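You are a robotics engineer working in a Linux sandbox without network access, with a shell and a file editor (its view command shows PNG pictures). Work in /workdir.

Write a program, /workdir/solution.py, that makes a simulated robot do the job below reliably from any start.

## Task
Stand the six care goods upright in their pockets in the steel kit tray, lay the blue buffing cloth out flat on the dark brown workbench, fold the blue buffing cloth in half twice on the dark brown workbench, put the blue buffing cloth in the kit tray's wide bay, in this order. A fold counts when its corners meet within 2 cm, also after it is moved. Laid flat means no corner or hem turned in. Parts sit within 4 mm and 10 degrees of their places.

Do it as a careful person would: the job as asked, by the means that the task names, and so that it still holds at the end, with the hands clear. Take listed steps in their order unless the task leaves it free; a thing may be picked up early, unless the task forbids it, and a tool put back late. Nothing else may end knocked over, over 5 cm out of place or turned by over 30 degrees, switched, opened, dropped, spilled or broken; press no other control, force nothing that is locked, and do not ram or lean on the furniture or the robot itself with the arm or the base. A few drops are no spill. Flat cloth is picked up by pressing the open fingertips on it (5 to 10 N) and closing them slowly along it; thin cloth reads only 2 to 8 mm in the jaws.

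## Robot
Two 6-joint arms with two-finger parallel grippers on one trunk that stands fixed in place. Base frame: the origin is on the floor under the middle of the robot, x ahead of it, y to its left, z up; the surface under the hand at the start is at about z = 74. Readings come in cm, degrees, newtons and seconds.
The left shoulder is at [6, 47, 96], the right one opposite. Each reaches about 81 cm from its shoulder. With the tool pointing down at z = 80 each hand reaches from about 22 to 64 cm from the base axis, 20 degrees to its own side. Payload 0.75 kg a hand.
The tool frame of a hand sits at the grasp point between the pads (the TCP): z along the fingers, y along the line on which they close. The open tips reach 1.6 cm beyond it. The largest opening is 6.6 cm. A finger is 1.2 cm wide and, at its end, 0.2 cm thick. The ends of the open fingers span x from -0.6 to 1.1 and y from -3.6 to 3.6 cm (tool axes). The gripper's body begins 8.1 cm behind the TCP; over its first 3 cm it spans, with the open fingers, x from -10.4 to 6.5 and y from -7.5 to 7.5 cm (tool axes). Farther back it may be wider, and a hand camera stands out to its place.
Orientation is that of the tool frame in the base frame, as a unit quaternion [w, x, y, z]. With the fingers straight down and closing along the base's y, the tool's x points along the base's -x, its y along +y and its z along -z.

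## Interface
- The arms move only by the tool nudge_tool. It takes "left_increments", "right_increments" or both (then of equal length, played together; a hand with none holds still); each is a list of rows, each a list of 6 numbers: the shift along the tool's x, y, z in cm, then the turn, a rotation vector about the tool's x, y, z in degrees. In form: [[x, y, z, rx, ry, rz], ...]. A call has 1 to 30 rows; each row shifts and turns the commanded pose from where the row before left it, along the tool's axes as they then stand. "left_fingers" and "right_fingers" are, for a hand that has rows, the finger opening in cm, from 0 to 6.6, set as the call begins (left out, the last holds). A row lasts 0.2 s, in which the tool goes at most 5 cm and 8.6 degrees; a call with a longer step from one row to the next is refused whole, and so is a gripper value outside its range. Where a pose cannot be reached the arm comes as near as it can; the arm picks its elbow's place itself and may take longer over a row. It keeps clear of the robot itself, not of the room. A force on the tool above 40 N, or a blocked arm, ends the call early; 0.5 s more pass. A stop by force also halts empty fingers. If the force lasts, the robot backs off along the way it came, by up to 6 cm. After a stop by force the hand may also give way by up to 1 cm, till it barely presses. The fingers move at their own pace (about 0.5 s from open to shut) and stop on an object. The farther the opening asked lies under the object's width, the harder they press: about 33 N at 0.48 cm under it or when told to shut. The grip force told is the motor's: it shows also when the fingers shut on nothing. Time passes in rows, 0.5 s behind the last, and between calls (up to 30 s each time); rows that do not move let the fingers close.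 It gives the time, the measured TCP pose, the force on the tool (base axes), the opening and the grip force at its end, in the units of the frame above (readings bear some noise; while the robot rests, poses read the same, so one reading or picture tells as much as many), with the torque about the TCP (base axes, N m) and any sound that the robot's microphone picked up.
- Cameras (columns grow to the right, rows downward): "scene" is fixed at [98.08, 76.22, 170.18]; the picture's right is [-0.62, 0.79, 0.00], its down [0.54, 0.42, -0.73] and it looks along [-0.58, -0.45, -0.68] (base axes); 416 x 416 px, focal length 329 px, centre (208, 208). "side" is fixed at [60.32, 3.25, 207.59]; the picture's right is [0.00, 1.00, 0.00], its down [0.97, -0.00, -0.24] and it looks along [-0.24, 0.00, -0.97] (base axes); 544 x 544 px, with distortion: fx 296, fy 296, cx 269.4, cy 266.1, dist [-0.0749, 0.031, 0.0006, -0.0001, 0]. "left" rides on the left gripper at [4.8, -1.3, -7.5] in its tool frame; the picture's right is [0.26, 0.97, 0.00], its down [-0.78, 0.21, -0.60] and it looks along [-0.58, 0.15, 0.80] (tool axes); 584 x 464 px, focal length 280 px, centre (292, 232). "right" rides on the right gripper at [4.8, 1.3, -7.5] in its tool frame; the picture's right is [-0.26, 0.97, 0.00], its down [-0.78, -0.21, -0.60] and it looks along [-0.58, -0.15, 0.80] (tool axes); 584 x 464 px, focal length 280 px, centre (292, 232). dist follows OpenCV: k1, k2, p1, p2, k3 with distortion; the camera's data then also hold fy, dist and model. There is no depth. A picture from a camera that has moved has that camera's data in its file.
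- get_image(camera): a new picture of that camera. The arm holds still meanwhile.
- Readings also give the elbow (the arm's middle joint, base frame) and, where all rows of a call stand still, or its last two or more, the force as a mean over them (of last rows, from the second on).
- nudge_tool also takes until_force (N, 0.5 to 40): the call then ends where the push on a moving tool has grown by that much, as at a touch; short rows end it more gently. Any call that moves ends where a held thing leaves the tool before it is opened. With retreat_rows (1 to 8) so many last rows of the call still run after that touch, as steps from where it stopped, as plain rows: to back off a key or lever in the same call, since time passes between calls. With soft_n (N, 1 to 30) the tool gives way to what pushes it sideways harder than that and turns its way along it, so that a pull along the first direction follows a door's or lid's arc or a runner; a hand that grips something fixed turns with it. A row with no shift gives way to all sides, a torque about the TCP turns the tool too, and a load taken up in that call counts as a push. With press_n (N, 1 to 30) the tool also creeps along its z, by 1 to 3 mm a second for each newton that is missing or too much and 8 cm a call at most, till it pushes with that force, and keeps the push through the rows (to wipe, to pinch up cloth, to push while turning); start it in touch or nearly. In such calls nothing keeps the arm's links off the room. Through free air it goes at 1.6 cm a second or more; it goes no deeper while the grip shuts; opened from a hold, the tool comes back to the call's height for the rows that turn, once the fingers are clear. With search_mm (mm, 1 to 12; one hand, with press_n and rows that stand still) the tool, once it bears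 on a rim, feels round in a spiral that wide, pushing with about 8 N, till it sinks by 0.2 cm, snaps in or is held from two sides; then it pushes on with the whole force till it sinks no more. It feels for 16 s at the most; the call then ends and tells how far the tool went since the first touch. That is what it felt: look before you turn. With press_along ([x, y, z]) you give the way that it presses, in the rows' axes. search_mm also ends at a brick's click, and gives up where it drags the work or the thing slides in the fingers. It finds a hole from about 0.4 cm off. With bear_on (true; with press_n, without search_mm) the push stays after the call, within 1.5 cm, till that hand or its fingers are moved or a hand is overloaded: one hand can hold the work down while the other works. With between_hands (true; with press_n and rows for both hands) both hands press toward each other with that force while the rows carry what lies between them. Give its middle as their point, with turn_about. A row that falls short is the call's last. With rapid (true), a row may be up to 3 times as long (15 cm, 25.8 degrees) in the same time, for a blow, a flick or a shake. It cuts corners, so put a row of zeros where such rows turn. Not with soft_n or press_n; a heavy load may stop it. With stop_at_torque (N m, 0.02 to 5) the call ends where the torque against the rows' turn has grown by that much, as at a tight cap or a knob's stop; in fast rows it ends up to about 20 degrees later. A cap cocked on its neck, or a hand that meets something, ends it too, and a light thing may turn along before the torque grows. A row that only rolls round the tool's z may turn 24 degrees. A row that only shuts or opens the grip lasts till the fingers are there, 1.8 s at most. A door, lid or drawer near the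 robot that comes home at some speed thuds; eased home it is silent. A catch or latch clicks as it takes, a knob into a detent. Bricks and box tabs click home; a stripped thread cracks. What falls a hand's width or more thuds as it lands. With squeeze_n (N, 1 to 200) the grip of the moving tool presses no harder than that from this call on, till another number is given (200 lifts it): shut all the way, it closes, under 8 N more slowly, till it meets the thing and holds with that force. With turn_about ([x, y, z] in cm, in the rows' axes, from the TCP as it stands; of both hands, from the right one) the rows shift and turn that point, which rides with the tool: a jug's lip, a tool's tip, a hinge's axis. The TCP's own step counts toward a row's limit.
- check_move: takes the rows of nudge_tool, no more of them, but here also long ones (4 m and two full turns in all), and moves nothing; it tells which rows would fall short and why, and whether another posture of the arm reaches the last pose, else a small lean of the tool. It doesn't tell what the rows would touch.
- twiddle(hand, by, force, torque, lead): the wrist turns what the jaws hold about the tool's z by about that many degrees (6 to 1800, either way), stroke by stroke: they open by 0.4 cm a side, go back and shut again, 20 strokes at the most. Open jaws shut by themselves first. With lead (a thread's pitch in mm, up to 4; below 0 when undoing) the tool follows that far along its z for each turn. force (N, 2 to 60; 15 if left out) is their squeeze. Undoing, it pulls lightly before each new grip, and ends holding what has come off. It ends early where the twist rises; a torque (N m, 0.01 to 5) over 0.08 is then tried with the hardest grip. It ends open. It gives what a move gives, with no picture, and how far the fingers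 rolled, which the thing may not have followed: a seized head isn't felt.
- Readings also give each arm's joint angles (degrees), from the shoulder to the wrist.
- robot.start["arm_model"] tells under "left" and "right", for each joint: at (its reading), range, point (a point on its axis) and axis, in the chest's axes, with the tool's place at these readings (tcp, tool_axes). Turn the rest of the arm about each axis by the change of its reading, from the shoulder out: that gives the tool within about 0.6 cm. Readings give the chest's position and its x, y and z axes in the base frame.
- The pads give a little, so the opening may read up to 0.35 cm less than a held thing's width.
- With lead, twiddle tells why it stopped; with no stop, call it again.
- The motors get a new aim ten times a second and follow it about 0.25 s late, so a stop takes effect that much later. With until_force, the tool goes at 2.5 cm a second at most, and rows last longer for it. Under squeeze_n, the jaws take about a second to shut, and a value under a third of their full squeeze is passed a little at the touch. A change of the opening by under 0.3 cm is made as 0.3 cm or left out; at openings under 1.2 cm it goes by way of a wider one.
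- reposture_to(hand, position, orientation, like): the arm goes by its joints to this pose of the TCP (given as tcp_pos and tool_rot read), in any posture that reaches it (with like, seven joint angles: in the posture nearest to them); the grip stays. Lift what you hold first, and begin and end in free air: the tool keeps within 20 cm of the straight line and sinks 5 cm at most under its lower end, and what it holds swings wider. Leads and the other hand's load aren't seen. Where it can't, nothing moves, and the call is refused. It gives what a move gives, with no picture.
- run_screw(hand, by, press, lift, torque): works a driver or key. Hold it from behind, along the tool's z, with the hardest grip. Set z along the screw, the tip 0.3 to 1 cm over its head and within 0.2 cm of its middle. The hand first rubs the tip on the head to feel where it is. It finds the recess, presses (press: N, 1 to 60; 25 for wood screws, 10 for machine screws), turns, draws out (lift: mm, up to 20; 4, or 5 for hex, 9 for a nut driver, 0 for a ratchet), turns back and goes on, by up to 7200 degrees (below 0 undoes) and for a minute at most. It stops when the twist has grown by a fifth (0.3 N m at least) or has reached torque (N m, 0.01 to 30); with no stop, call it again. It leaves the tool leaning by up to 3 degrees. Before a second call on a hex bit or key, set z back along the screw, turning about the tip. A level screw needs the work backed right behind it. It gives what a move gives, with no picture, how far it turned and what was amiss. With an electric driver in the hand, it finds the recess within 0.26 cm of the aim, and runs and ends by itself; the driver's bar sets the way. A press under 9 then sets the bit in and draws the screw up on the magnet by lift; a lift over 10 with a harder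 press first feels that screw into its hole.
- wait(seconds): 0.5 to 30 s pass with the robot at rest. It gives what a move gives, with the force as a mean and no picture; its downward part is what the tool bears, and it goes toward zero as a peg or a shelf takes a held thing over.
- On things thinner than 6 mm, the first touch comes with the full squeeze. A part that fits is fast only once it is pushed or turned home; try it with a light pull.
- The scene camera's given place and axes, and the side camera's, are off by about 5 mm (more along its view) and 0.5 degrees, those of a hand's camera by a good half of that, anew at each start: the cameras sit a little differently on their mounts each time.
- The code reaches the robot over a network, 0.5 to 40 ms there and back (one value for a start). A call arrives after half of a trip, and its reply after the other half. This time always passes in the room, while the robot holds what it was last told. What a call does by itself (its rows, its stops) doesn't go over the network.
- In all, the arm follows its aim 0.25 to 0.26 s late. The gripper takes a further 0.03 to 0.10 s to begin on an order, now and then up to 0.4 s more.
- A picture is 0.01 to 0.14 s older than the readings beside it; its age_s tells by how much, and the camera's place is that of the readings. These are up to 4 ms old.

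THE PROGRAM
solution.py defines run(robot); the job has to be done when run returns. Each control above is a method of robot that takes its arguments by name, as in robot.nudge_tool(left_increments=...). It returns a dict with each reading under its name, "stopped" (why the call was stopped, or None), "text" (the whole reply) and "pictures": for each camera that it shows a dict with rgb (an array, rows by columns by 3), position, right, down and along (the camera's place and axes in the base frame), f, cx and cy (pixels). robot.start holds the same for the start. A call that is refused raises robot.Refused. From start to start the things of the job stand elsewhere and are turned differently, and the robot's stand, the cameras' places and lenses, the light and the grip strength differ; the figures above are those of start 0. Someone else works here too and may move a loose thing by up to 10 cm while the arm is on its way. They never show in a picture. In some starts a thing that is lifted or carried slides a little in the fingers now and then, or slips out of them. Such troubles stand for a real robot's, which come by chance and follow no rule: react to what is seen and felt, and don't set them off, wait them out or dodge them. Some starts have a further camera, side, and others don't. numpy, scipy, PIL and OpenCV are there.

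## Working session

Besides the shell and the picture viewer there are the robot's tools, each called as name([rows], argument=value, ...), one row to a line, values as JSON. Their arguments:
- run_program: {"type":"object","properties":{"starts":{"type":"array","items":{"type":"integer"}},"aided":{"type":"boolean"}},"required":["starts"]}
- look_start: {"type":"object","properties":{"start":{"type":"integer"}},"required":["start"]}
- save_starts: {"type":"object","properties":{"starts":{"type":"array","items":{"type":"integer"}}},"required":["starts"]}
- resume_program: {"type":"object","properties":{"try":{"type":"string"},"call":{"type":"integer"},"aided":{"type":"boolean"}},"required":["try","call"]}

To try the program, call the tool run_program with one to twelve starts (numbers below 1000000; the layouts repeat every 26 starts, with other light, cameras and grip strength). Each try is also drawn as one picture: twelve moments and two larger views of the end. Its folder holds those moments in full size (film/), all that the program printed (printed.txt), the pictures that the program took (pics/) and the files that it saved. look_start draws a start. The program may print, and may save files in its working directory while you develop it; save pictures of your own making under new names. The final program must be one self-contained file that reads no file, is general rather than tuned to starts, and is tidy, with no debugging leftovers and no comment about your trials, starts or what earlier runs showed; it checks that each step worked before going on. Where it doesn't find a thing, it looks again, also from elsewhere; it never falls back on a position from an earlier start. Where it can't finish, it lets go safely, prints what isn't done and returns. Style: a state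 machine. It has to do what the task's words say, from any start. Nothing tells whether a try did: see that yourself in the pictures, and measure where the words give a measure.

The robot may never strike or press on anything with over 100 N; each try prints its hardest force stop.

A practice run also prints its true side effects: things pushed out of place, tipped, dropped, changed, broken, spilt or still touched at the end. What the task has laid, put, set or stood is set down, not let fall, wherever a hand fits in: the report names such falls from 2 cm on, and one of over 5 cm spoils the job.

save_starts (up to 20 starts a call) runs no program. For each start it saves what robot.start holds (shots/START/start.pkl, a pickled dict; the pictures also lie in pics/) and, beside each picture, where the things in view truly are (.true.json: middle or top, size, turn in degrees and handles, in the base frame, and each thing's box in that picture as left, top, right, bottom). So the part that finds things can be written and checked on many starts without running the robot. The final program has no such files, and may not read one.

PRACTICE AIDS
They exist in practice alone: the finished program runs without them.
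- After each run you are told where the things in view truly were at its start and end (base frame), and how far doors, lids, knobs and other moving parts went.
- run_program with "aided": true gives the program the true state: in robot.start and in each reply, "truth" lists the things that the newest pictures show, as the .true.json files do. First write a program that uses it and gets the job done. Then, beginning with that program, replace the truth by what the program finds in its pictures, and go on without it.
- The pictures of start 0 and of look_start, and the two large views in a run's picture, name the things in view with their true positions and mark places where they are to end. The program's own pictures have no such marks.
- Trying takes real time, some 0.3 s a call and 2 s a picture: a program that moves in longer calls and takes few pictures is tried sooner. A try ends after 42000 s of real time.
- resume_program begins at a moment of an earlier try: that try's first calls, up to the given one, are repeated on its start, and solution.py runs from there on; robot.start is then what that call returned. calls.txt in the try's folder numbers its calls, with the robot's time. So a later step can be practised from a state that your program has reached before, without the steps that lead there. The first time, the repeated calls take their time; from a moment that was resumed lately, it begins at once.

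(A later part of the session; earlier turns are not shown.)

```bash
cd /workdir && cat src/g_sheet.py src/h_hold.py
```

```text
# ---------------------------------------------------------------- seeing the cloth

LENGTH, WIDTH = 38.8, 29.3
CLOTH_POINTS = BENCH_CHART.points(BENCH + 0.2)


def flat(point):
    return vec(point[0], point[1], 0.0)


def on_bench(point):
    return vec(point[0], point[1], BENCH)


def disk(radius):
    size = 2 * int(round(radius / BENCH_CHART.cell)) + 1
    return cv2.getStructuringElement(cv2.MORPH_ELLIPSE, (size, size))


def sharpness(view, points, steepest=0.68):
    """How well a view shows points on the bench: 0 where it does not, or only at a slant."""
    distance = np.linalg.norm(points - view.pose.p, axis=-1)
    steep = (view.pose.p[2] - points[..., 2]) / distance
    return np.where(view.shows(view.project(points)) & (steep > steepest), steep ** 3 / distance, 0)


def cloth_chart(view):
    """How much each cell of the bench's chart looks like the cloth, blue or white amid blue, in a view."""
    tint = view.tint - view.bench_tint.astype(np.float32)
    blueness = tint[..., 1] - tint[..., 0]
    blue_or_white = np.clip(np.minimum((blueness + 0.3 * tint[..., 2] - 0.42) / 0.3, (blueness - 0.12) / 0.1) + 0.5, 0, 1)
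    pixels = view.project(CLOTH_POINTS)
    blue = cv2.morphologyEx((sample(view.likeness("blue"), pixels) > 0.5).astype(np.uint8), cv2.MORPH_OPEN, disk(0.2))
    return sample(blue_or_white, pixels) * cv2.dilate(blue, disk(1.4))


Tip = collections.namedtuple("Tip", "place legs")


class Sheet:
    """The cloth as views of the bench show it, each place taken from the view that shows it best."""

    def __init__(self, world):
        self.bench = world.surface()
        self.likeness, self.sharpness = np.zeros((2, *BENCH_CHART.shape), np.float32)
        self.mask = np.zeros(BENCH_CHART.shape, np.uint8)
        self.area, self.outline, self.depth = 0.0, None, None

    def add(self, view):
        likeness, shown = cloth_chart(view), sharpness(view, CLOTH_POINTS)
        better = shown > self.sharpness
        self.likeness[better], self.sharpness[better] = likeness[better], shown[better]
        mask = cv2.morphologyEx((cv2.GaussianBlur(self.likeness, (0, 0), 0.7) > 0.5).astype(np.uint8), cv2.MORPH_OPEN, disk(0.4))
        pieces, count = ndimage.label(mask)
        sizes = ndimage.sum(self.bench, pieces, range(1, count + 1)) * BENCH_CHART.cell ** 2
        if count and sizes.max() > 8:
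            self.mask = ndimage.binary_fill_holes(pieces == 1 + sizes.argmax()).astype(np.uint8)
            contour = cv2.findContours(self.mask, cv2.RETR_EXTERNAL, cv2.CHAIN_APPROX_NONE)[0][0][:, 0]
            self.outline = np.column_stack([BENCH_CHART.places(contour), np.full(len(contour), BENCH)])
            self.area = self.mask.sum() * BENCH_CHART.cell ** 2
            self.depth = distance_chart(self.mask == 0) - distance_chart(self.mask == 1)

    def unseen(self):
        """Points to which the cloth may go on beyond what the views show."""
        return CLOTH_POINTS[(cv2.dilate(self.mask, disk(1.0)) > 0) & (self.sharpness == 0)]

    def rectangle(self):
        """The least rectangle round the cloth: a frame with y along its long side, toward the left, and its size."""
        (x, y), size, angle = cv2.minAreaRect(self.outline[:, :2].astype(np.float32))
        return Pose(vec(x, y, BENCH), about_z(wrap(angle + 90 * (size[0] > size[1]), 180))), np.sort(size)

    def corner(self, far, left):
        """Where the cloth's edges meet at a corner of its rectangle, given by signs, and how far it stays from there."""
        frame, size = self.rectangle()
        points = frame.local(self.outline)[:, :2] * (far, left)
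        gaps = np.linalg.norm(points - size / 2, axis=1)
        corner = np.percentile(points[gaps < gaps.min() + 4.5], 85, axis=0)
        return frame.apply(np.append(corner * (far, left), 0)), np.linalg.norm(points - corner, axis=1).min()

    def tips(self):
        """The outline's convex corners, each with the directions of its two legs."""
        ring = np.vstack([self.outline, self.outline[:1]])
        run = np.append(0, np.cumsum(np.linalg.norm(np.diff(ring, axis=0), axis=1)))
        steps = np.arange(0, run[-1], 0.2)
        at = lambda shift: np.column_stack([np.interp(steps + shift, run, ring[:, i], period=run[-1]) for i in range(3)])
        bulge = on_chart(self.depth, (at(-2.5) + at(2.5)) / 2) > 0
        bulge = bulge * np.linalg.norm((at(-2.5) + at(2.5)) / 2 - at(0), axis=1)
        found = np.flatnonzero((bulge == ndimage.maximum_filter1d(bulge, 21, mode="wrap")) & (bulge > 0.6))
        places, legs = at(0), [at(5 * side) - at(side) for side in (-1, 1)]
        return [Tip(places[i], [unit(leg[i]) for leg in legs]) for i in found]

    def offset(self, view, point, radius):
        """How far from where it was charted a closer view shows the cloth round a point, or None if it differs."""
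        likeness, shown = cloth_chart(view), sharpness(view, CLOTH_POINTS, 0.4)
        column, row = np.round(BENCH_CHART.cells(point)).astype(int)
        half, reach = int(radius / BENCH_CHART.cell), 14
        around = lambda chart, size: cv2.getRectSubPix(np.float32(chart), (2 * size + 1,) * 2, (float(column), float(row)))
        weight = around(shown > 0, half) * disk(half * BENCH_CHART.cell)
        misfit = cv2.matchTemplate(around(self.likeness, half + reach), around(likeness, half), cv2.TM_SQDIFF, mask=weight)
        shifts = np.stack(np.meshgrid(*[np.arange(-reach, reach + 1)] * 2), -1) * BENCH_CHART.cell
        misfit = misfit * BENCH_CHART.cell ** 2 + 0.3 * np.linalg.norm(shifts, axis=2)
        share = np.exp((misfit.min() - misfit) / 0.3)
        shift = (shifts * share[..., None]).sum((0, 1)) / share.sum()
        cloth = (around(likeness, half) * weight).sum() * BENCH_CHART.cell ** 2
        P('  offset', -shift, 'misfit %.1f cloth %.0f' % (misfit.min(), cloth))
        return flat(-shift) if misfit.min() < 2 + radius and norm(shift) < 2.4 and cloth > 6 else None


# ---------------------------------------------------------------- holding the cloth

FINGERTIP = vec(0.35, 0, TIP)
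JOINT_SOFTNESS = vec(0.16, 0.16, 0.19, 0.5, 0.5, 0.5)
LEANS = np.arange(0.0, 72.0)
SPREAD = 4.0


def tips_at(point, R):
    return Pose(point - R @ FINGERTIP, R)


def lean_needed(arm, point, R, axis, reach):
    """The least turn of the tool about `axis` through its tips that brings the wrist within `reach`."""
    back = R @ (arm.model.wrist - FINGERTIP)
    along, angles = axis * (axis @ back), np.radians(LEANS)[:, None]
    wrists = point + along + (back - along) * np.cos(angles) + np.cross(axis, back) * np.sin(angles)
    wrists = arm.base_fault(arm.errors).local(wrists)
    bent = arm.model.posture(wrists)[:, 1] - arm.errors[1] < arm.model.limits[1, 1] - 2.5
    easy = bent & (np.linalg.norm(wrists - arm.shoulder, axis=1) < reach)
    return LEANS[easy.argmax() if easy.any() else -1]


def reaching(arm, point, R):
    """The tool with its tips at the point and axes R, leaning away from its shoulder as far as it has to."""
    axis = np.cross(unit(flat(point - arm.shoulder)), UP)
    return tips_at(point, turn(lean_needed(arm, point, R, axis, 57.0) * axis) @ R)


@functools.lru_cache(maxsize=None)
def gripper_tree():
    return spatial.cKDTree(gripper_cloud(SPREAD))


def arms_apart(joints):
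    """The gap between the arms at the given joint angles."""
    if len(joints) < 2:
        return np.inf
    tools = [arm.tool_at(q) for arm, q in joints.items()]
    limbs = [np.linspace(tool.apply(arm.model.wrist), arm.model.chain(q + arm.errors[:6])[1][2], 7)
             for tool, (arm, q) in zip(tools, joints.items())]
    hands = gripper_tree().query(tools[0].local(tools[1].apply(gripper_cloud(SPREAD))))[0].min()
    forearms = [gripper_tree().query(tool.local(limb))[0].min() - 5.5 for tool, limb in zip(tools, limbs[::-1])]
    return min(hands, *forearms, spatial.distance.cdist(*limbs).min() - 11)


def passage(world, joints, stages, room=0.3):
    """The arms' joints after they have gone from `joints` through stages of poses, or None if they cannot."""
    joints = dict(joints)
    for stage in stages:
        for arm, pose in zip(joints, stage):
            path = arm.line([pose], 3.0, seed=joints[arm])
            if path is None or any(q[4] < 10 or abs(q[5]) > 172 for q in path):
                WHY['joints ' + arm.side] += 1
                return None
            if world.gaps(pose.apply(gripper_cloud(3.0)))[1:].min() < room:
                WHY['room %s %d' % (arm.side, world.gaps(pose.apply(gripper_cloud(3.0)))[1:].argmin())] += 1
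                return None
            joints[arm] = path[-1]
        if arms_apart(joints) < 1.5:
            WHY['apart'] += 1
            return None
    return joints


class Pinch:
    """How a hand sets its open fingertips on the cloth round a point, with its camera facing `yaw`."""

    def __init__(self, arm, point, yaw, eye_distance=18.0):
        self.arm, self.point, self.yaw, self.eye_distance = arm, on_bench(point), yaw, eye_distance
        self.level, ahead = pointing_down(yaw), direction(yaw)
        axis = np.cross(ahead * np.sign(ahead @ (self.point - arm.shoulder)), UP)
        self.lean = lean_needed(arm, self.point, self.level, axis, 57.5)
        R = turn(self.lean * axis) @ self.level
        edge = vec(0.5 * np.clip(-R[2, 0] / 0.15, -1, 1), 0, 0)
        self.tool = Pose(self.point + 0.2 * UP - R @ (FINGERTIP + edge), R)
        self.lookout = Pose(self.point - R @ arm.mount.apply(eye_distance * unit((0, -0.4, 1))), R)
        self.lookout = self.lookout.shifted(max(BENCH + 8 - self.lookout.apply(FINGERTIP)[2], 0) * UP)
        self.joints = arm.joints_for(self.tool, np.zeros(6))
        self.lookout_joints = None if self.joints is None else arm.joints_for(self.lookout, self.joints)

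    def shifted(self, shift):
        return Pinch(self.arm, self.point + shift, self.yaw, self.eye_distance)

    def pressing(self, force):
        """Joints at which the fingertips bear down with about that force."""
        return self.joints - 0.46 * force * JOINT_SOFTNESS * self.arm.model.jacobian(self.joints)[1][2]

    def cost(self, world):
        """How awkward the pinch is; infinite where the hand does not reach or fit."""
        if self.lookout_joints is None or self.lean > 48 or abs(self.joints[5]) > 165 or self.joints[4] < 12:
            return np.inf
        gap = min(world.gaps(tool.apply(gripper_cloud(opening)))[1:].min()
                  for tool, opening in ((self.tool, SPREAD), (self.lookout, OPEN)))
        if min(gap, self.tool.apply(GRIPPER[-8:])[:, 2].min() - BENCH - 1) < 0.6:
            return np.inf
        return (self.lean / 25) ** 2 + max(2.5 - gap, 0) + max(abs(self.joints[5]) - 90, 0) / 60


class Carry:
    """One or two hands that carry the cloth together, to stations: their middle's x, y and z, their turn and their span."""

    def __init__(self, pinches):
        self.pinches, self.arms = pinches, [pinch.arm for pinch in pinches]
        self.middle = np.mean([pinch.point for pinch in pinches], axis=0)
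        self.line = pinches[0].point - pinches[-1].point
        self.station = vec(*self.middle[:2], BENCH + 2.2, 0, norm(self.line))

    def tips(self, station):
        return [station[:3] + about_z(station[3]) @ unit(pinch.point - self.middle) * station[4] / 2 for pinch in self.pinches]

    def stages(self, stations, step=4.0):
        """The tools' poses on the way through the stations."""
        fine = [self.station]
        for end in stations:
            change = np.abs(end - fine[-1])
            fine += list(np.linspace(fine[-1], end, int(max(norm(change[:3]), change[3] / 3, change[4] / 2) / step) + 2)[1:])
        return [[reaching(pinch.arm, tip, about_z(station[3]) @ pinch.level) for pinch, tip in zip(self.pinches, self.tips(station))]
                for station in fine[1:]]

    def passable(self, world, stations):
        return passage(world, {pinch.arm: pinch.joints for pinch in self.pinches}, self.stages(stations, 6.0)) is not None


class FaceGrip:
    """How a hand takes all the layers of a folded cloth at an open corner, `inset` from its `side`.

    A stroke raises the end into an arch. The hand then lies over, slides its lower finger in under the arch and shuts."""

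    ROLL, GAPE = 50.0, 4.2

    def __init__(self, arm, corner, inward, side, inset, facing, askew):
        self.arm, self.corner, self.inward, self.side, self.inset = arm, corner, inward, side, inset
        self.facing, self.askew = facing, askew
        self.hem = corner - inset * side
        self.stroke = Pinch(arm, self.hem + 1.4 * inward, heading(inward), 20.0)
        self.level = pointing_down(heading(inward) + askew + facing)
        self.axis = np.cross(about_z(askew) @ inward, UP)

    def shifted(self, shift):
        return FaceGrip(self.arm, self.corner + shift, self.inward, self.side, self.inset, self.facing, self.askew)

    def pose(self, point, roll, spin=0.0):
        """The tool with its tips at a point, lying over by `roll` and turned about the vertical by `spin`."""
        return reaching(self.arm, point, about_z(spin) @ turn(roll * self.axis) @ self.level)

    def lower_tip(self, depth, height, opening=GAPE):
        """The tool lying over with its lower fingertip so far inside the hem and above the bench."""
        R = turn(self.ROLL * self.axis) @ self.level
        tip = self.hem + depth * about_z(self.askew) @ self.inward + height * UP
        return Pose(tip - R @ (FINGERTIP + vec(0, -np.sign(R[2, 1]) * opening / 2, 0)), R)

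    def lying_over(self):
        turned = reaching(self.arm, self.hem - 3 * self.inward + 5 * UP, turn(0.5 * self.ROLL * self.axis) @ self.level)
        return [turned, self.lower_tip(-2.2, 1.5), self.lower_tip(-1.6, 0.5)]

    def sliding_in(self):
        return [self.lower_tip(-1.1, -0.1), self.lower_tip(0.8, -0.1), self.lower_tip(2.1, 0.9)]

    def shut(self):
        return self.lower_tip(2.1, 1.2, 0)

    def joints_when_shut(self, world):
        """The joints at the end of the grip, or None if the hand does not reach or fit on the way there."""
        if not np.isfinite(self.stroke.cost(world)):
            WHY['stroke ' + self.arm.side] += 1
            return None
        poses = [self.stroke.tool.shifted(3 * UP), *self.lying_over(), *self.sliding_in(), self.shut()]
        return passage(world, {self.arm: self.stroke.joints}, [[pose] for pose in poses], 1.0)


class Hands:
    """What the hands do with the cloth."""

    def __init__(self, body):
        self.body = body
        self.taken_at = {}

    def sight(self, sheet, pinch, point, radius):
        """Bring the open hand above a pinch. Returns how far from its charted place the hand sees the cloth round a point."""
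        body, arm = self.body, pinch.arm
        body.rise(arm, 82)
        body.travel(arm, pinch.lookout_joints, 86, OPEN)
        shift = sheet.offset(body.look(arm), point, radius)
        if shift is None:
            raise Trouble("the cloth does not lie as it was seen")
        return shift

    def press(self, pinch, opening, force):
        body, arm = self.body, pinch.arm
        if pinch.joints is None:
            raise Trouble("the %s hand does not reach the cloth" % arm.side)
        body.move(arm, [pinch.tool.shifted(4 * UP), pinch.tool.shifted(1.2 * UP)], 2.5, opening)
        body.settle([arm], 0.22)
        body.follow({arm: np.linspace(arm.goal, pinch.pressing(force), 5)[1:]}, free=False)
        P('  pressed', arm.side, 'lean', pinch.lean, (arm.tool.p - pinch.tool.p).round(1), 'F', arm.force[2])

    def pinch(self, pinch):
        """Press the open fingertips on the cloth, shut them slowly and lift it a little."""
        body, arm = self.body, pinch.arm
        for force in (8, 10, 6):
            self.press(pinch, SPREAD, force)
            for opening in (3.0, 2.0, 0.0):
                body.set_fingers([arm], opening, squeeze_n=60)
            self.taken_at[arm] = pinch.tool
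            body.move(arm, [pinch.tool.shifted(2 * UP)], 1.0, 0.0, free=False)
            P('  pinched', arm.side, arm.opening)
            if self.holding(arm):
                return
        raise Trouble("the %s hand does not get hold of the cloth" % arm.side)

    def take_by_faces(self, grip, strokes):
        """Arch the end, slide a finger in under it and shut."""
        body, arm = self.body, grip.arm
        for _ in range(strokes):
            self.press(grip.stroke, OPEN, 5.5)
            body.set_fingers([arm], 3.3, squeeze_n=200)
            body.move(arm, [grip.stroke.tool.shifted(1.3 * UP)], 1.0, 3.8, free=False)
        body.move(arm, [grip.stroke.tool.shifted(3.5 * UP)], 1.5, OPEN, free=False)
        body.move(arm, grip.lying_over(), 2.5, grip.GAPE)
        body.settle([arm], 0.2)
        CLOTH('arch', grip)
        body.move(arm, grip.sliding_in(), 0.6, free=False)
        body.follow({arm: arm.line([grip.shut()], 1.0, 3)}, 0.0, free=False)
        self.taken_at[arm] = grip.shut()
        CLOTH('shut %.2f' % arm.opening, grip)

    def holding(self, arm, least=0.08):
        return arm in self.taken_at and least < arm.opening < 2.0

    def carry(self, carry, stations, step=2.5):
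        self.body.move_both(dict(zip(carry.arms, zip(*carry.stages(stations)))), step, free=False)
        carry.station = stations[-1]
        if not all(self.holding(arm) for arm in carry.arms):
            raise Trouble("the cloth has left the fingers")

    def stretch(self, carry, step, most):
        """Part the hands until the cloth between them holds them back; returns their span then."""
        while True:
            span = norm(np.subtract(*[arm.tool.apply(FINGERTIP) for arm in carry.arms]))
            P('  span %.1f lag %.2f' % (span, carry.station[4] - span))
            if carry.station[4] - span > 0.75 or carry.station[4] + step > most:
                return span
            self.carry(carry, [carry.station + vec(0, 0, 0, 0, step)])

    def let_go(self, carry, opening):
        """Open the fingers and draw them up and away."""
        self.body.set_fingers(carry.arms, opening)
        self.taken_at.clear()
        paths = {}
        for arm, tip in zip(carry.arms, carry.tips(carry.station)):
            tool, away = arm.tool_at(arm.goal), unit(flat(arm.shoulder - tip))
            paths[arm] = [tool.shifted(3 * UP + away), tool.shifted(10 * UP + 5 * away)]
        self.body.move_both(paths, 1.5, free=False)

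    def put_back(self):
        """Lower what the hands hold to where they took it, let go, and rise."""
        body = self.body
        tools = {arm: tool for arm, tool in self.taken_at.items() if self.holding(arm, 0.02)}
        if tools:
            above = lambda arm: tools[arm].shifted(max(arm.tool.p[2] - tools[arm].p[2], 2) * UP)
            far = [arm for arm in tools if norm(flat(arm.tool.p - tools[arm].p)) > 8]
            if far and len(tools) == 1:
                body.rise(far[0], BENCH + 29)
            for stage in (above, lambda arm: tools[arm].shifted(0.8 * UP)):
                goals = {arm: arm.joints_for(stage(arm), np.zeros(6)) for arm in tools}
                if all(q is not None for q in goals.values()):
                    count = max(len(arm.sweep(q)) for arm, q in goals.items())
                    body.follow({arm: np.linspace(arm.goal, q, 2 * count + 1)[1:] for arm, q in goals.items()}, free=False)
        body.set_fingers(body.arms, SPREAD, squeeze_n=200)
        self.taken_at.clear()
        for arm in body.arms:
            body.rise(arm)
```

```bash
cd /workdir && cat src/i_lay.py
```

```text
# ---------------------------------------------------------------- where and how to lay the cloth

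def slant(arm, points, ahead=None):
    """Roughly the sine of the lean with which a hand reaches points on the bench, leaning outward or along `ahead`."""
    reach = points[..., :2] - arm.shoulder[:2]
    distance = np.linalg.norm(reach, axis=-1)
    along = distance if ahead is None else np.abs((reach * ahead[..., :2]).sum(-1))
    spare = 55.0 ** 2 - distance ** 2 + along ** 2
    return np.maximum(along - np.sqrt(np.abs(spare)) * np.sign(spare), 0) / 21.6


def over(values, limit):
    return np.maximum(values - limit, 0)


class Berths:
    """The places and headings at which a shape might be laid on the bench, each with its cost.

    In a berth's frame y runs along the shape, to the left, and the hands lay it along x, moving the `way` given by a sign."""

    def __init__(self, world, depth, length, hang):
        grid = np.meshgrid(np.arange(28, 62, 1.5), np.arange(-40, 36, 1.5), np.arange(-36, 37, 6.0), (1, -1), (7.5, 4.0))
        self.x, self.y, self.yaw, self.way, self.drag = (values.ravel() for values in grid)
        self.world, self.depth, self.hang = world, depth, hang
        self.ahead = np.column_stack([np.cos(np.radians(self.yaw)), np.sin(np.radians(self.yaw))])
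        self.left = self.ahead[:, ::-1] * (-1, 1)
        self.end = self.way * (depth / 2 - 0.8)
        self.start = self.end - self.way * (hang + self.drag)
        self.cost = (self.yaw / 40) ** 2 + (7.5 - self.drag) / 3
        across = np.linspace(-length / 2, length / 2, 9)
        room = np.min([on_chart(world.room, self.at(x, y)) for x in np.linspace(-depth / 2, depth / 2, 5) for y in across], 0)
        self.cost += 0.4 * over(3.5, room) ** 2 + 1e3 * (room < 0.8)
        self.keep_clear([self.start], across, 2.0)

    def at(self, x, y):
        return np.column_stack([self.x, self.y]) + self.ahead * np.reshape(x, (-1, 1)) + self.left * np.reshape(y, (-1, 1))

    def keep_clear(self, xs, ys, margin):
        """Charge for points that come near to what stands on the bench."""
        gap = np.min([on_chart(self.world.to_any, self.at(x, y)) for x in xs for y in ys], 0)
        self.cost += 0.5 * over(margin + 1.5, gap) ** 2 + 1e3 * (gap < margin - 1.5)

    def reach(self, arm, x, y, weight, ahead=None):
        """The cost of a hand's coming to a point."""
        points = self.at(x, y)
        sine = slant(arm, points, ahead)
        return weight * sine ** 2 + 100 * over(sine, 0.72) + over(25.5, points[:, 0]) * min(weight, 4) / 4

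    def carried_by(self, arms, span, weight):
        for arm in arms:
            y = arm.sign * span / 2
            self.cost += self.reach(arm, self.start, y, 1.0) + self.reach(arm, self.end, y, weight)

    def best(self, cost=0.0, count=14):
        """The cheapest berths that differ from each other."""
        cost = self.cost + cost
        for _ in range(count):
            i = cost.argmin()
            if cost[i] > 200:
                return
            frame = Pose(vec(self.x[i], self.y[i], BENCH), about_z(self.yaw[i]))
            yield Lay(frame, self.way[i], self.start[i], self.end[i], self.hang, cost[i])
            near = np.hypot(self.x - self.x[i], self.y - self.y[i]) + np.abs(self.yaw - self.yaw[i]) / 4 < 2.9
            cost = np.where(near & (self.way == self.way[i]), np.inf, cost)


class Lay(collections.namedtuple("Lay", "frame way start end hang cost")):
    """The hanging cloth is lowered along a slope, so that its lower edge lands first and trails."""

    SHARES = (0.1, 0.25, 0.5, 0.75, 0.9, 1.0)

    def station(self, carry, x, height, span):
        spin = wrap(heading(self.frame.R[:, 1]) - heading(carry.line)) if len(carry.arms) > 1 else 0.0
        return vec(*self.frame.apply((x, 0, height)), spin, span)

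    def lifting(self, carry, span):
        start = self.station(carry, self.start, self.hang + 3, span)
        between = carry.station + (start - carry.station) * vec(0.25, 0.25, 0.7, 0.25, 0.0)
        return [carry.station + vec(0, 0, 4, 0, 0), between, start]

    def lowering(self, carry, span, slack=0.0):
        return [self.station(carry, self.start + share * (self.end - self.start), 1.2 + (self.hang - 1.2) * (1 - share ** 1.3),
                             span - slack * over(share, 0.75) * 4) for share in self.SHARES]


def pinches_near(world, sheet, arm, place, hem):
    """The pinches near a place on the outline that have both fingertips on the cloth, with their costs, the best first.

    Fingers that close along the `hem` leave the least of it to turn over."""
    centres = place + box_points(*[np.arange(-7, 7, 0.25)] * 2, (0,))
    distances, found = np.linalg.norm(centres - place, axis=1), []
    for askew in np.arange(-90, 90, 22.5):
        closing = about_z(askew) @ hem
        inside = np.min([on_chart(sheet.depth, centres + side * closing) for side in (-SPREAD / 2, 0, SPREAD / 2)], 0)
        far = distances + 100 * (inside < 0.85)
        for facing in (90, -90):
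            pinch = Pinch(arm, centres[far.argmin()], heading(closing) + facing)
            found.append((pinch.cost(world) + far.min() / 2 + abs(askew) / 60, pinch))
    return sorted([entry for entry in found if entry[0] < 50], key=lambda entry: entry[0])


def pinch_pairs(options, count=5):
    """The best pairs of pinches, from two lists with costs, at which the arms keep clear of each other."""
    pairs = sorted(itertools.product(*options), key=lambda pair: pair[0][0] + pair[1][0])
    apart = lambda a, b: min(arms_apart({a.arm: first, b.arm: second}) for first, second in
                             ((a.joints, b.joints), (a.lookout_joints, b.joints), (a.joints, b.lookout_joints)))
    return itertools.islice(((a, b) for (_, a), (_, b) in pairs if apart(a, b) > 2.5), count)


def long_hems(sheet, open_side):
    """Pairs of the outline's tips that may be the two ends of a long hem, with how unlikely each is, the likeliest first."""
    angle = lambda a, b: np.degrees(np.arccos(np.clip(a @ b, -1, 1)))
    middle, found = sheet.outline.mean(0), []
    for a, b in itertools.combinations(sheet.tips(), 2):
        flaws = [min(abs(angle(*tip.legs) - 90) / 25, 1.5) + min(min(angle(leg, unit(other.place - tip.place)) for leg in tip.legs) / 20, 1.5)
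                 for tip, other in ((a, b), (b, a))]
        shortfall = LENGTH - norm(a.place - b.place)
        doubt = sum(flaws) + min(flaws) + max(shortfall / 2.0, -shortfall)
        found.append((doubt - 2 * np.sign(open_side @ (a.place + b.place - 2 * middle)), a.place, b.place))
    return sorted(found, key=lambda entry: entry[0])


def far_ends(sheet):
    """The two points of the outline that are the farthest apart."""
    distances = spatial.distance.cdist(sheet.outline, sheet.outline)
    return [sheet.outline[i] for i in np.unravel_index(distances.argmax(), distances.shape)]


Spreading = collections.namedtuple("Spreading", "ends carry lay least most")


def plan_spreading(world, arms, sheet, ends, is_hem):
    """How to take the cloth at two ends, stretch it and lay it down again, or None.

    Held by a long hem it then lies flat; held by a diagonal, its other two corners show."""
    left, right = arms
    berths = Berths(world, WIDTH, LENGTH, 28.0) if is_hem else Berths(world, 23.5, 47.0, 22.0)
    berths.carried_by(arms, 33.0 if is_hem else 40.0, 3.0)
    if is_hem:
        berths.cost += sum(berths.reach(arm, 0, arm.sign * 17.4, 6.0, berths.left) for arm in arms)
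    else:
        berths.cost += np.min([berths.reach(arm, -berths.way * 9.5, arm.sign * 5, 4.0) for arm in arms], 0)
    for ends in sorted((ends, ends[::-1]), key=lambda pair: sum(norm(end - arm.shoulder) ** 2 for end, arm in zip(pair, arms))):
        hem = unit(ends[0] - ends[1])
        leading = np.sign((ends[0] - sheet.outline.mean(0)) @ np.cross(hem, UP))
        for pinches in pinch_pairs([pinches_near(world, sheet, arm, end, hem) for arm, end in zip(arms, ends)]):
            carry = Carry(pinches)
            least, most = (carry.station[4] - 3.0, LENGTH - 2) if is_hem else (max(carry.station[4] - 3.0, 26.0), 45.0)
            for lay in berths.best(2.0 * is_hem * (berths.way != leading), 8):
                if all(carry.passable(world, lay.lifting(carry, least) + lay.lowering(carry, span)) for span in (least, most)):
                    return Spreading(ends, carry, lay, least, most)
    return None


def plan_pulling(world, arms, sheet, places):
    """How one hand can take the cloth near one of the places and draw it out long across the bench, or None."""
    berths = Berths(world, 30.0, 22.0, 33.0)
    for place in places:
        for arm in sorted(arms, key=lambda arm: norm(place - arm.shoulder)):
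            cost = berths.reach(arm, berths.start, 0, 1.0) + berths.reach(arm, berths.end, 0, 3.0) + np.abs(berths.y + 8) / 8
            for _, pinch in pinches_near(world, sheet, arm, place, unit(sheet.outline.mean(0) - place))[:3]:
                carry = Carry([pinch])
                for lay in berths.best(cost, 4):
                    if carry.passable(world, high_lifting(carry, lay) + lay.lowering(carry, 0)):
                        return Spreading([place], carry, lay, 0, 0)
    return None


def high_lifting(carry, lay):
    """Stations that lift the cloth straight up before they take it anywhere."""
    start = lay.station(carry, lay.start, lay.hang + 3, 0)
    return [carry.station + vec(0, 0, lay.hang + 6, 0, 0), start + vec(0, 0, 5, 0, 0), start]


def face_grips(world, arm, corner, inward, side, inset):
    """The face grips at a corner that a hand has reach and room for, each with its joints when it has shut."""
    for askew, facing in itertools.product((0, 10, -10, 20, -20, 30, -30), (90 * arm.sign, -90 * arm.sign)):
        grip = FaceGrip(arm, corner, inward, side, inset, facing, askew)
        joints = grip.joints_when_shut(world)
        if joints is not None:
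            yield grip, joints


def folding_over(grip, corner):
    """The poses that take a strip's gripped end over, in an arc, onto the corner at its other end."""
    along = unit(corner - grip.corner)
    side = unit(grip.side - along * (grip.side @ along))
    half = norm(corner - grip.corner) / 2
    crease, radius = corner - grip.inset * side - half * along, half - 3.4
    poses = [grip.pose(crease + radius * (np.sin(angle) * UP - np.cos(angle) * along) + 0.3 * UP + 0.6 * min(angle / 2.3, 1) * side,
                       np.clip(118 - np.degrees(angle), -33, 45)) for angle in np.radians(np.linspace(35, 160, 11))]
    landing = crease + (radius - 0.35) * along + 0.6 * side
    return poses + [grip.pose(landing - 0.2 * along + 3 * UP, -33), grip.pose(landing + 1.4 * UP, -33)]


def leaving(grip, tool, outward):
    """The poses in which the opened fingers leave a hem that they have laid down."""
    tip = tool.apply(FINGERTIP)
    return [tool.shifted(1.2 * UP + 3.5 * outward), reaching(grip.arm, tip + 9 * UP + 4 * outward, tool.R)]


def plan_second_fold(world, arm, corners, side, inset=7.0):
    """The grip and the poses with which the right hand folds a strip from one open corner onto the other, or None."""
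    for grip, joints in face_grips(world, arm, corners[0], unit(corners[1] - corners[0]), side, inset):
        poses = folding_over(grip, corners[1])
        if abs(grip.askew) <= 10 and passage(world, joints, [[pose] for pose in poses + leaving(grip, poses[-1], grip.inward)]):
            return grip
    return None


def plan_first_fold(world, arms, sheet):
    """How to take the flat cloth by the middles of its short hems and lay it down as a strip, or None."""
    left, right = arms
    frame = sheet.rectangle()[0]
    middles = [(sheet.corner(1, arm.sign)[0] + sheet.corner(-1, arm.sign)[0]) / 2 for arm in arms]
    options = [[(pinch.cost(world), pinch) for facing in (-90, 90)
                for pinch in [Pinch(arm, middle - 2 * arm.sign * frame.R[:, 1], heading(frame.R[:, 0]) + facing * arm.sign, 25.0)]
                if np.isfinite(pinch.cost(world))] for arm, middle in zip(arms, middles)]
    berths = Berths(world, WIDTH / 2, LENGTH, 14.5)
    berths.carried_by(arms, LENGTH - 4, 6.0)
    end, hem = LENGTH / 2, -berths.way * WIDTH / 4
    wrist = lambda arm, x, y: np.linalg.norm(berths.at(x, y) - arm.shoulder[:2], axis=1)
    berths.cost += 0.15 * over(wrist(right, 0, end + 8.5), 55.5) ** 2 + 0.15 * over(wrist(right, 0, -end - 17), 53) ** 2
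    berths.cost += 0.05 * over(wrist(left, hem * 0.3, end + 13), 52) ** 2 + berths.reach(left, hem * 0.3, end - 1.4, 3.0, berths.left)
    berths.cost += 1.5 * (berths.way < 0) + 3 * (berths.drag < 7)
    for sign, offset in ((1, 0.3 * hem), (-1, 0 * hem)):
        berths.keep_clear([offset + x for x in (-6.5, 2, 10.4)], (sign * (end + 10), sign * (end + 15.5)), 1.5)
    for pinches in pinch_pairs(options):
        carry = Carry(pinches)
        for lay in berths.best(count=20):
            side = -lay.way * lay.frame.R[:, 0]
            corners = [lay.frame.apply((0, y, 0)) + side * WIDTH / 4 for y in (-end, end)]
            span = carry.station[4]
            if carry.passable(world, lay.lifting(carry, span) + lay.lowering(carry, span)) \
                    and plan_second_fold(world, right, corners, side) \
                    and any(face_grips(world, left, corners[1], -lay.frame.R[:, 1], side, 5.0)):
                return middles, carry, lay
    return None


def stowing(world, grip, size, way):
    """The poses that carry the folded cloth from its grip to above the tray's bay, and those that lay it in."""
    along = way * world.tray.R[:, 1]
    spin = wrap(heading(along) - heading(grip.inward))
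    side = about_z(spin) @ grip.side
    end = world.tray.apply((BAY, 0, FLOOR)) - (size[1] / 2 - 3.0) * along + (size[0] / 2 - grip.inset - 0.8) * side
    run = 17 * unit(along - 0.25 * side)
    hang, high = size[1] - 1.4, grip.hem - 2 * grip.inward + 29 * UP
    carrying = [grip.pose(grip.hem + 5 * UP, 50), grip.pose(high - 15 * UP, 45), grip.pose(high, 35)]
    carrying += [grip.pose(high + share * flat(end + run - high), 35 * (1 - share), share * spin) for share in np.linspace(0, 1, 7)[1:]]
    laying = [grip.pose(end + run + (hang + 2) * UP, 0, spin)]
    laying += [grip.pose(end + (1 - share) * run + (1.5 + (hang - 1.5) * (1 - share ** 1.3)) * UP, 0, spin) for share in Lay.SHARES]
    return carrying, laying, [grip.pose(end - 1.5 * along + 3.5 * UP, 0, spin), grip.pose(end - 2 * along + 12 * UP, 0, spin)]


def plan_stowing_cloth(world, arm, corner, inward, side, size, inset):
    """The grip with which the left hand takes the folded cloth and the way that it lies in the bay, or None."""
    for grip, joints in face_grips(world, arm, corner, inward, side, inset):
        for way in sorted((1, -1), key=lambda way: -way * world.tray.R[:, 1] @ inward):
            if passage(world, joints, [[pose] for pose in sum(stowing(world, grip, size, way), [])]):
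                return grip, way
    return None
```

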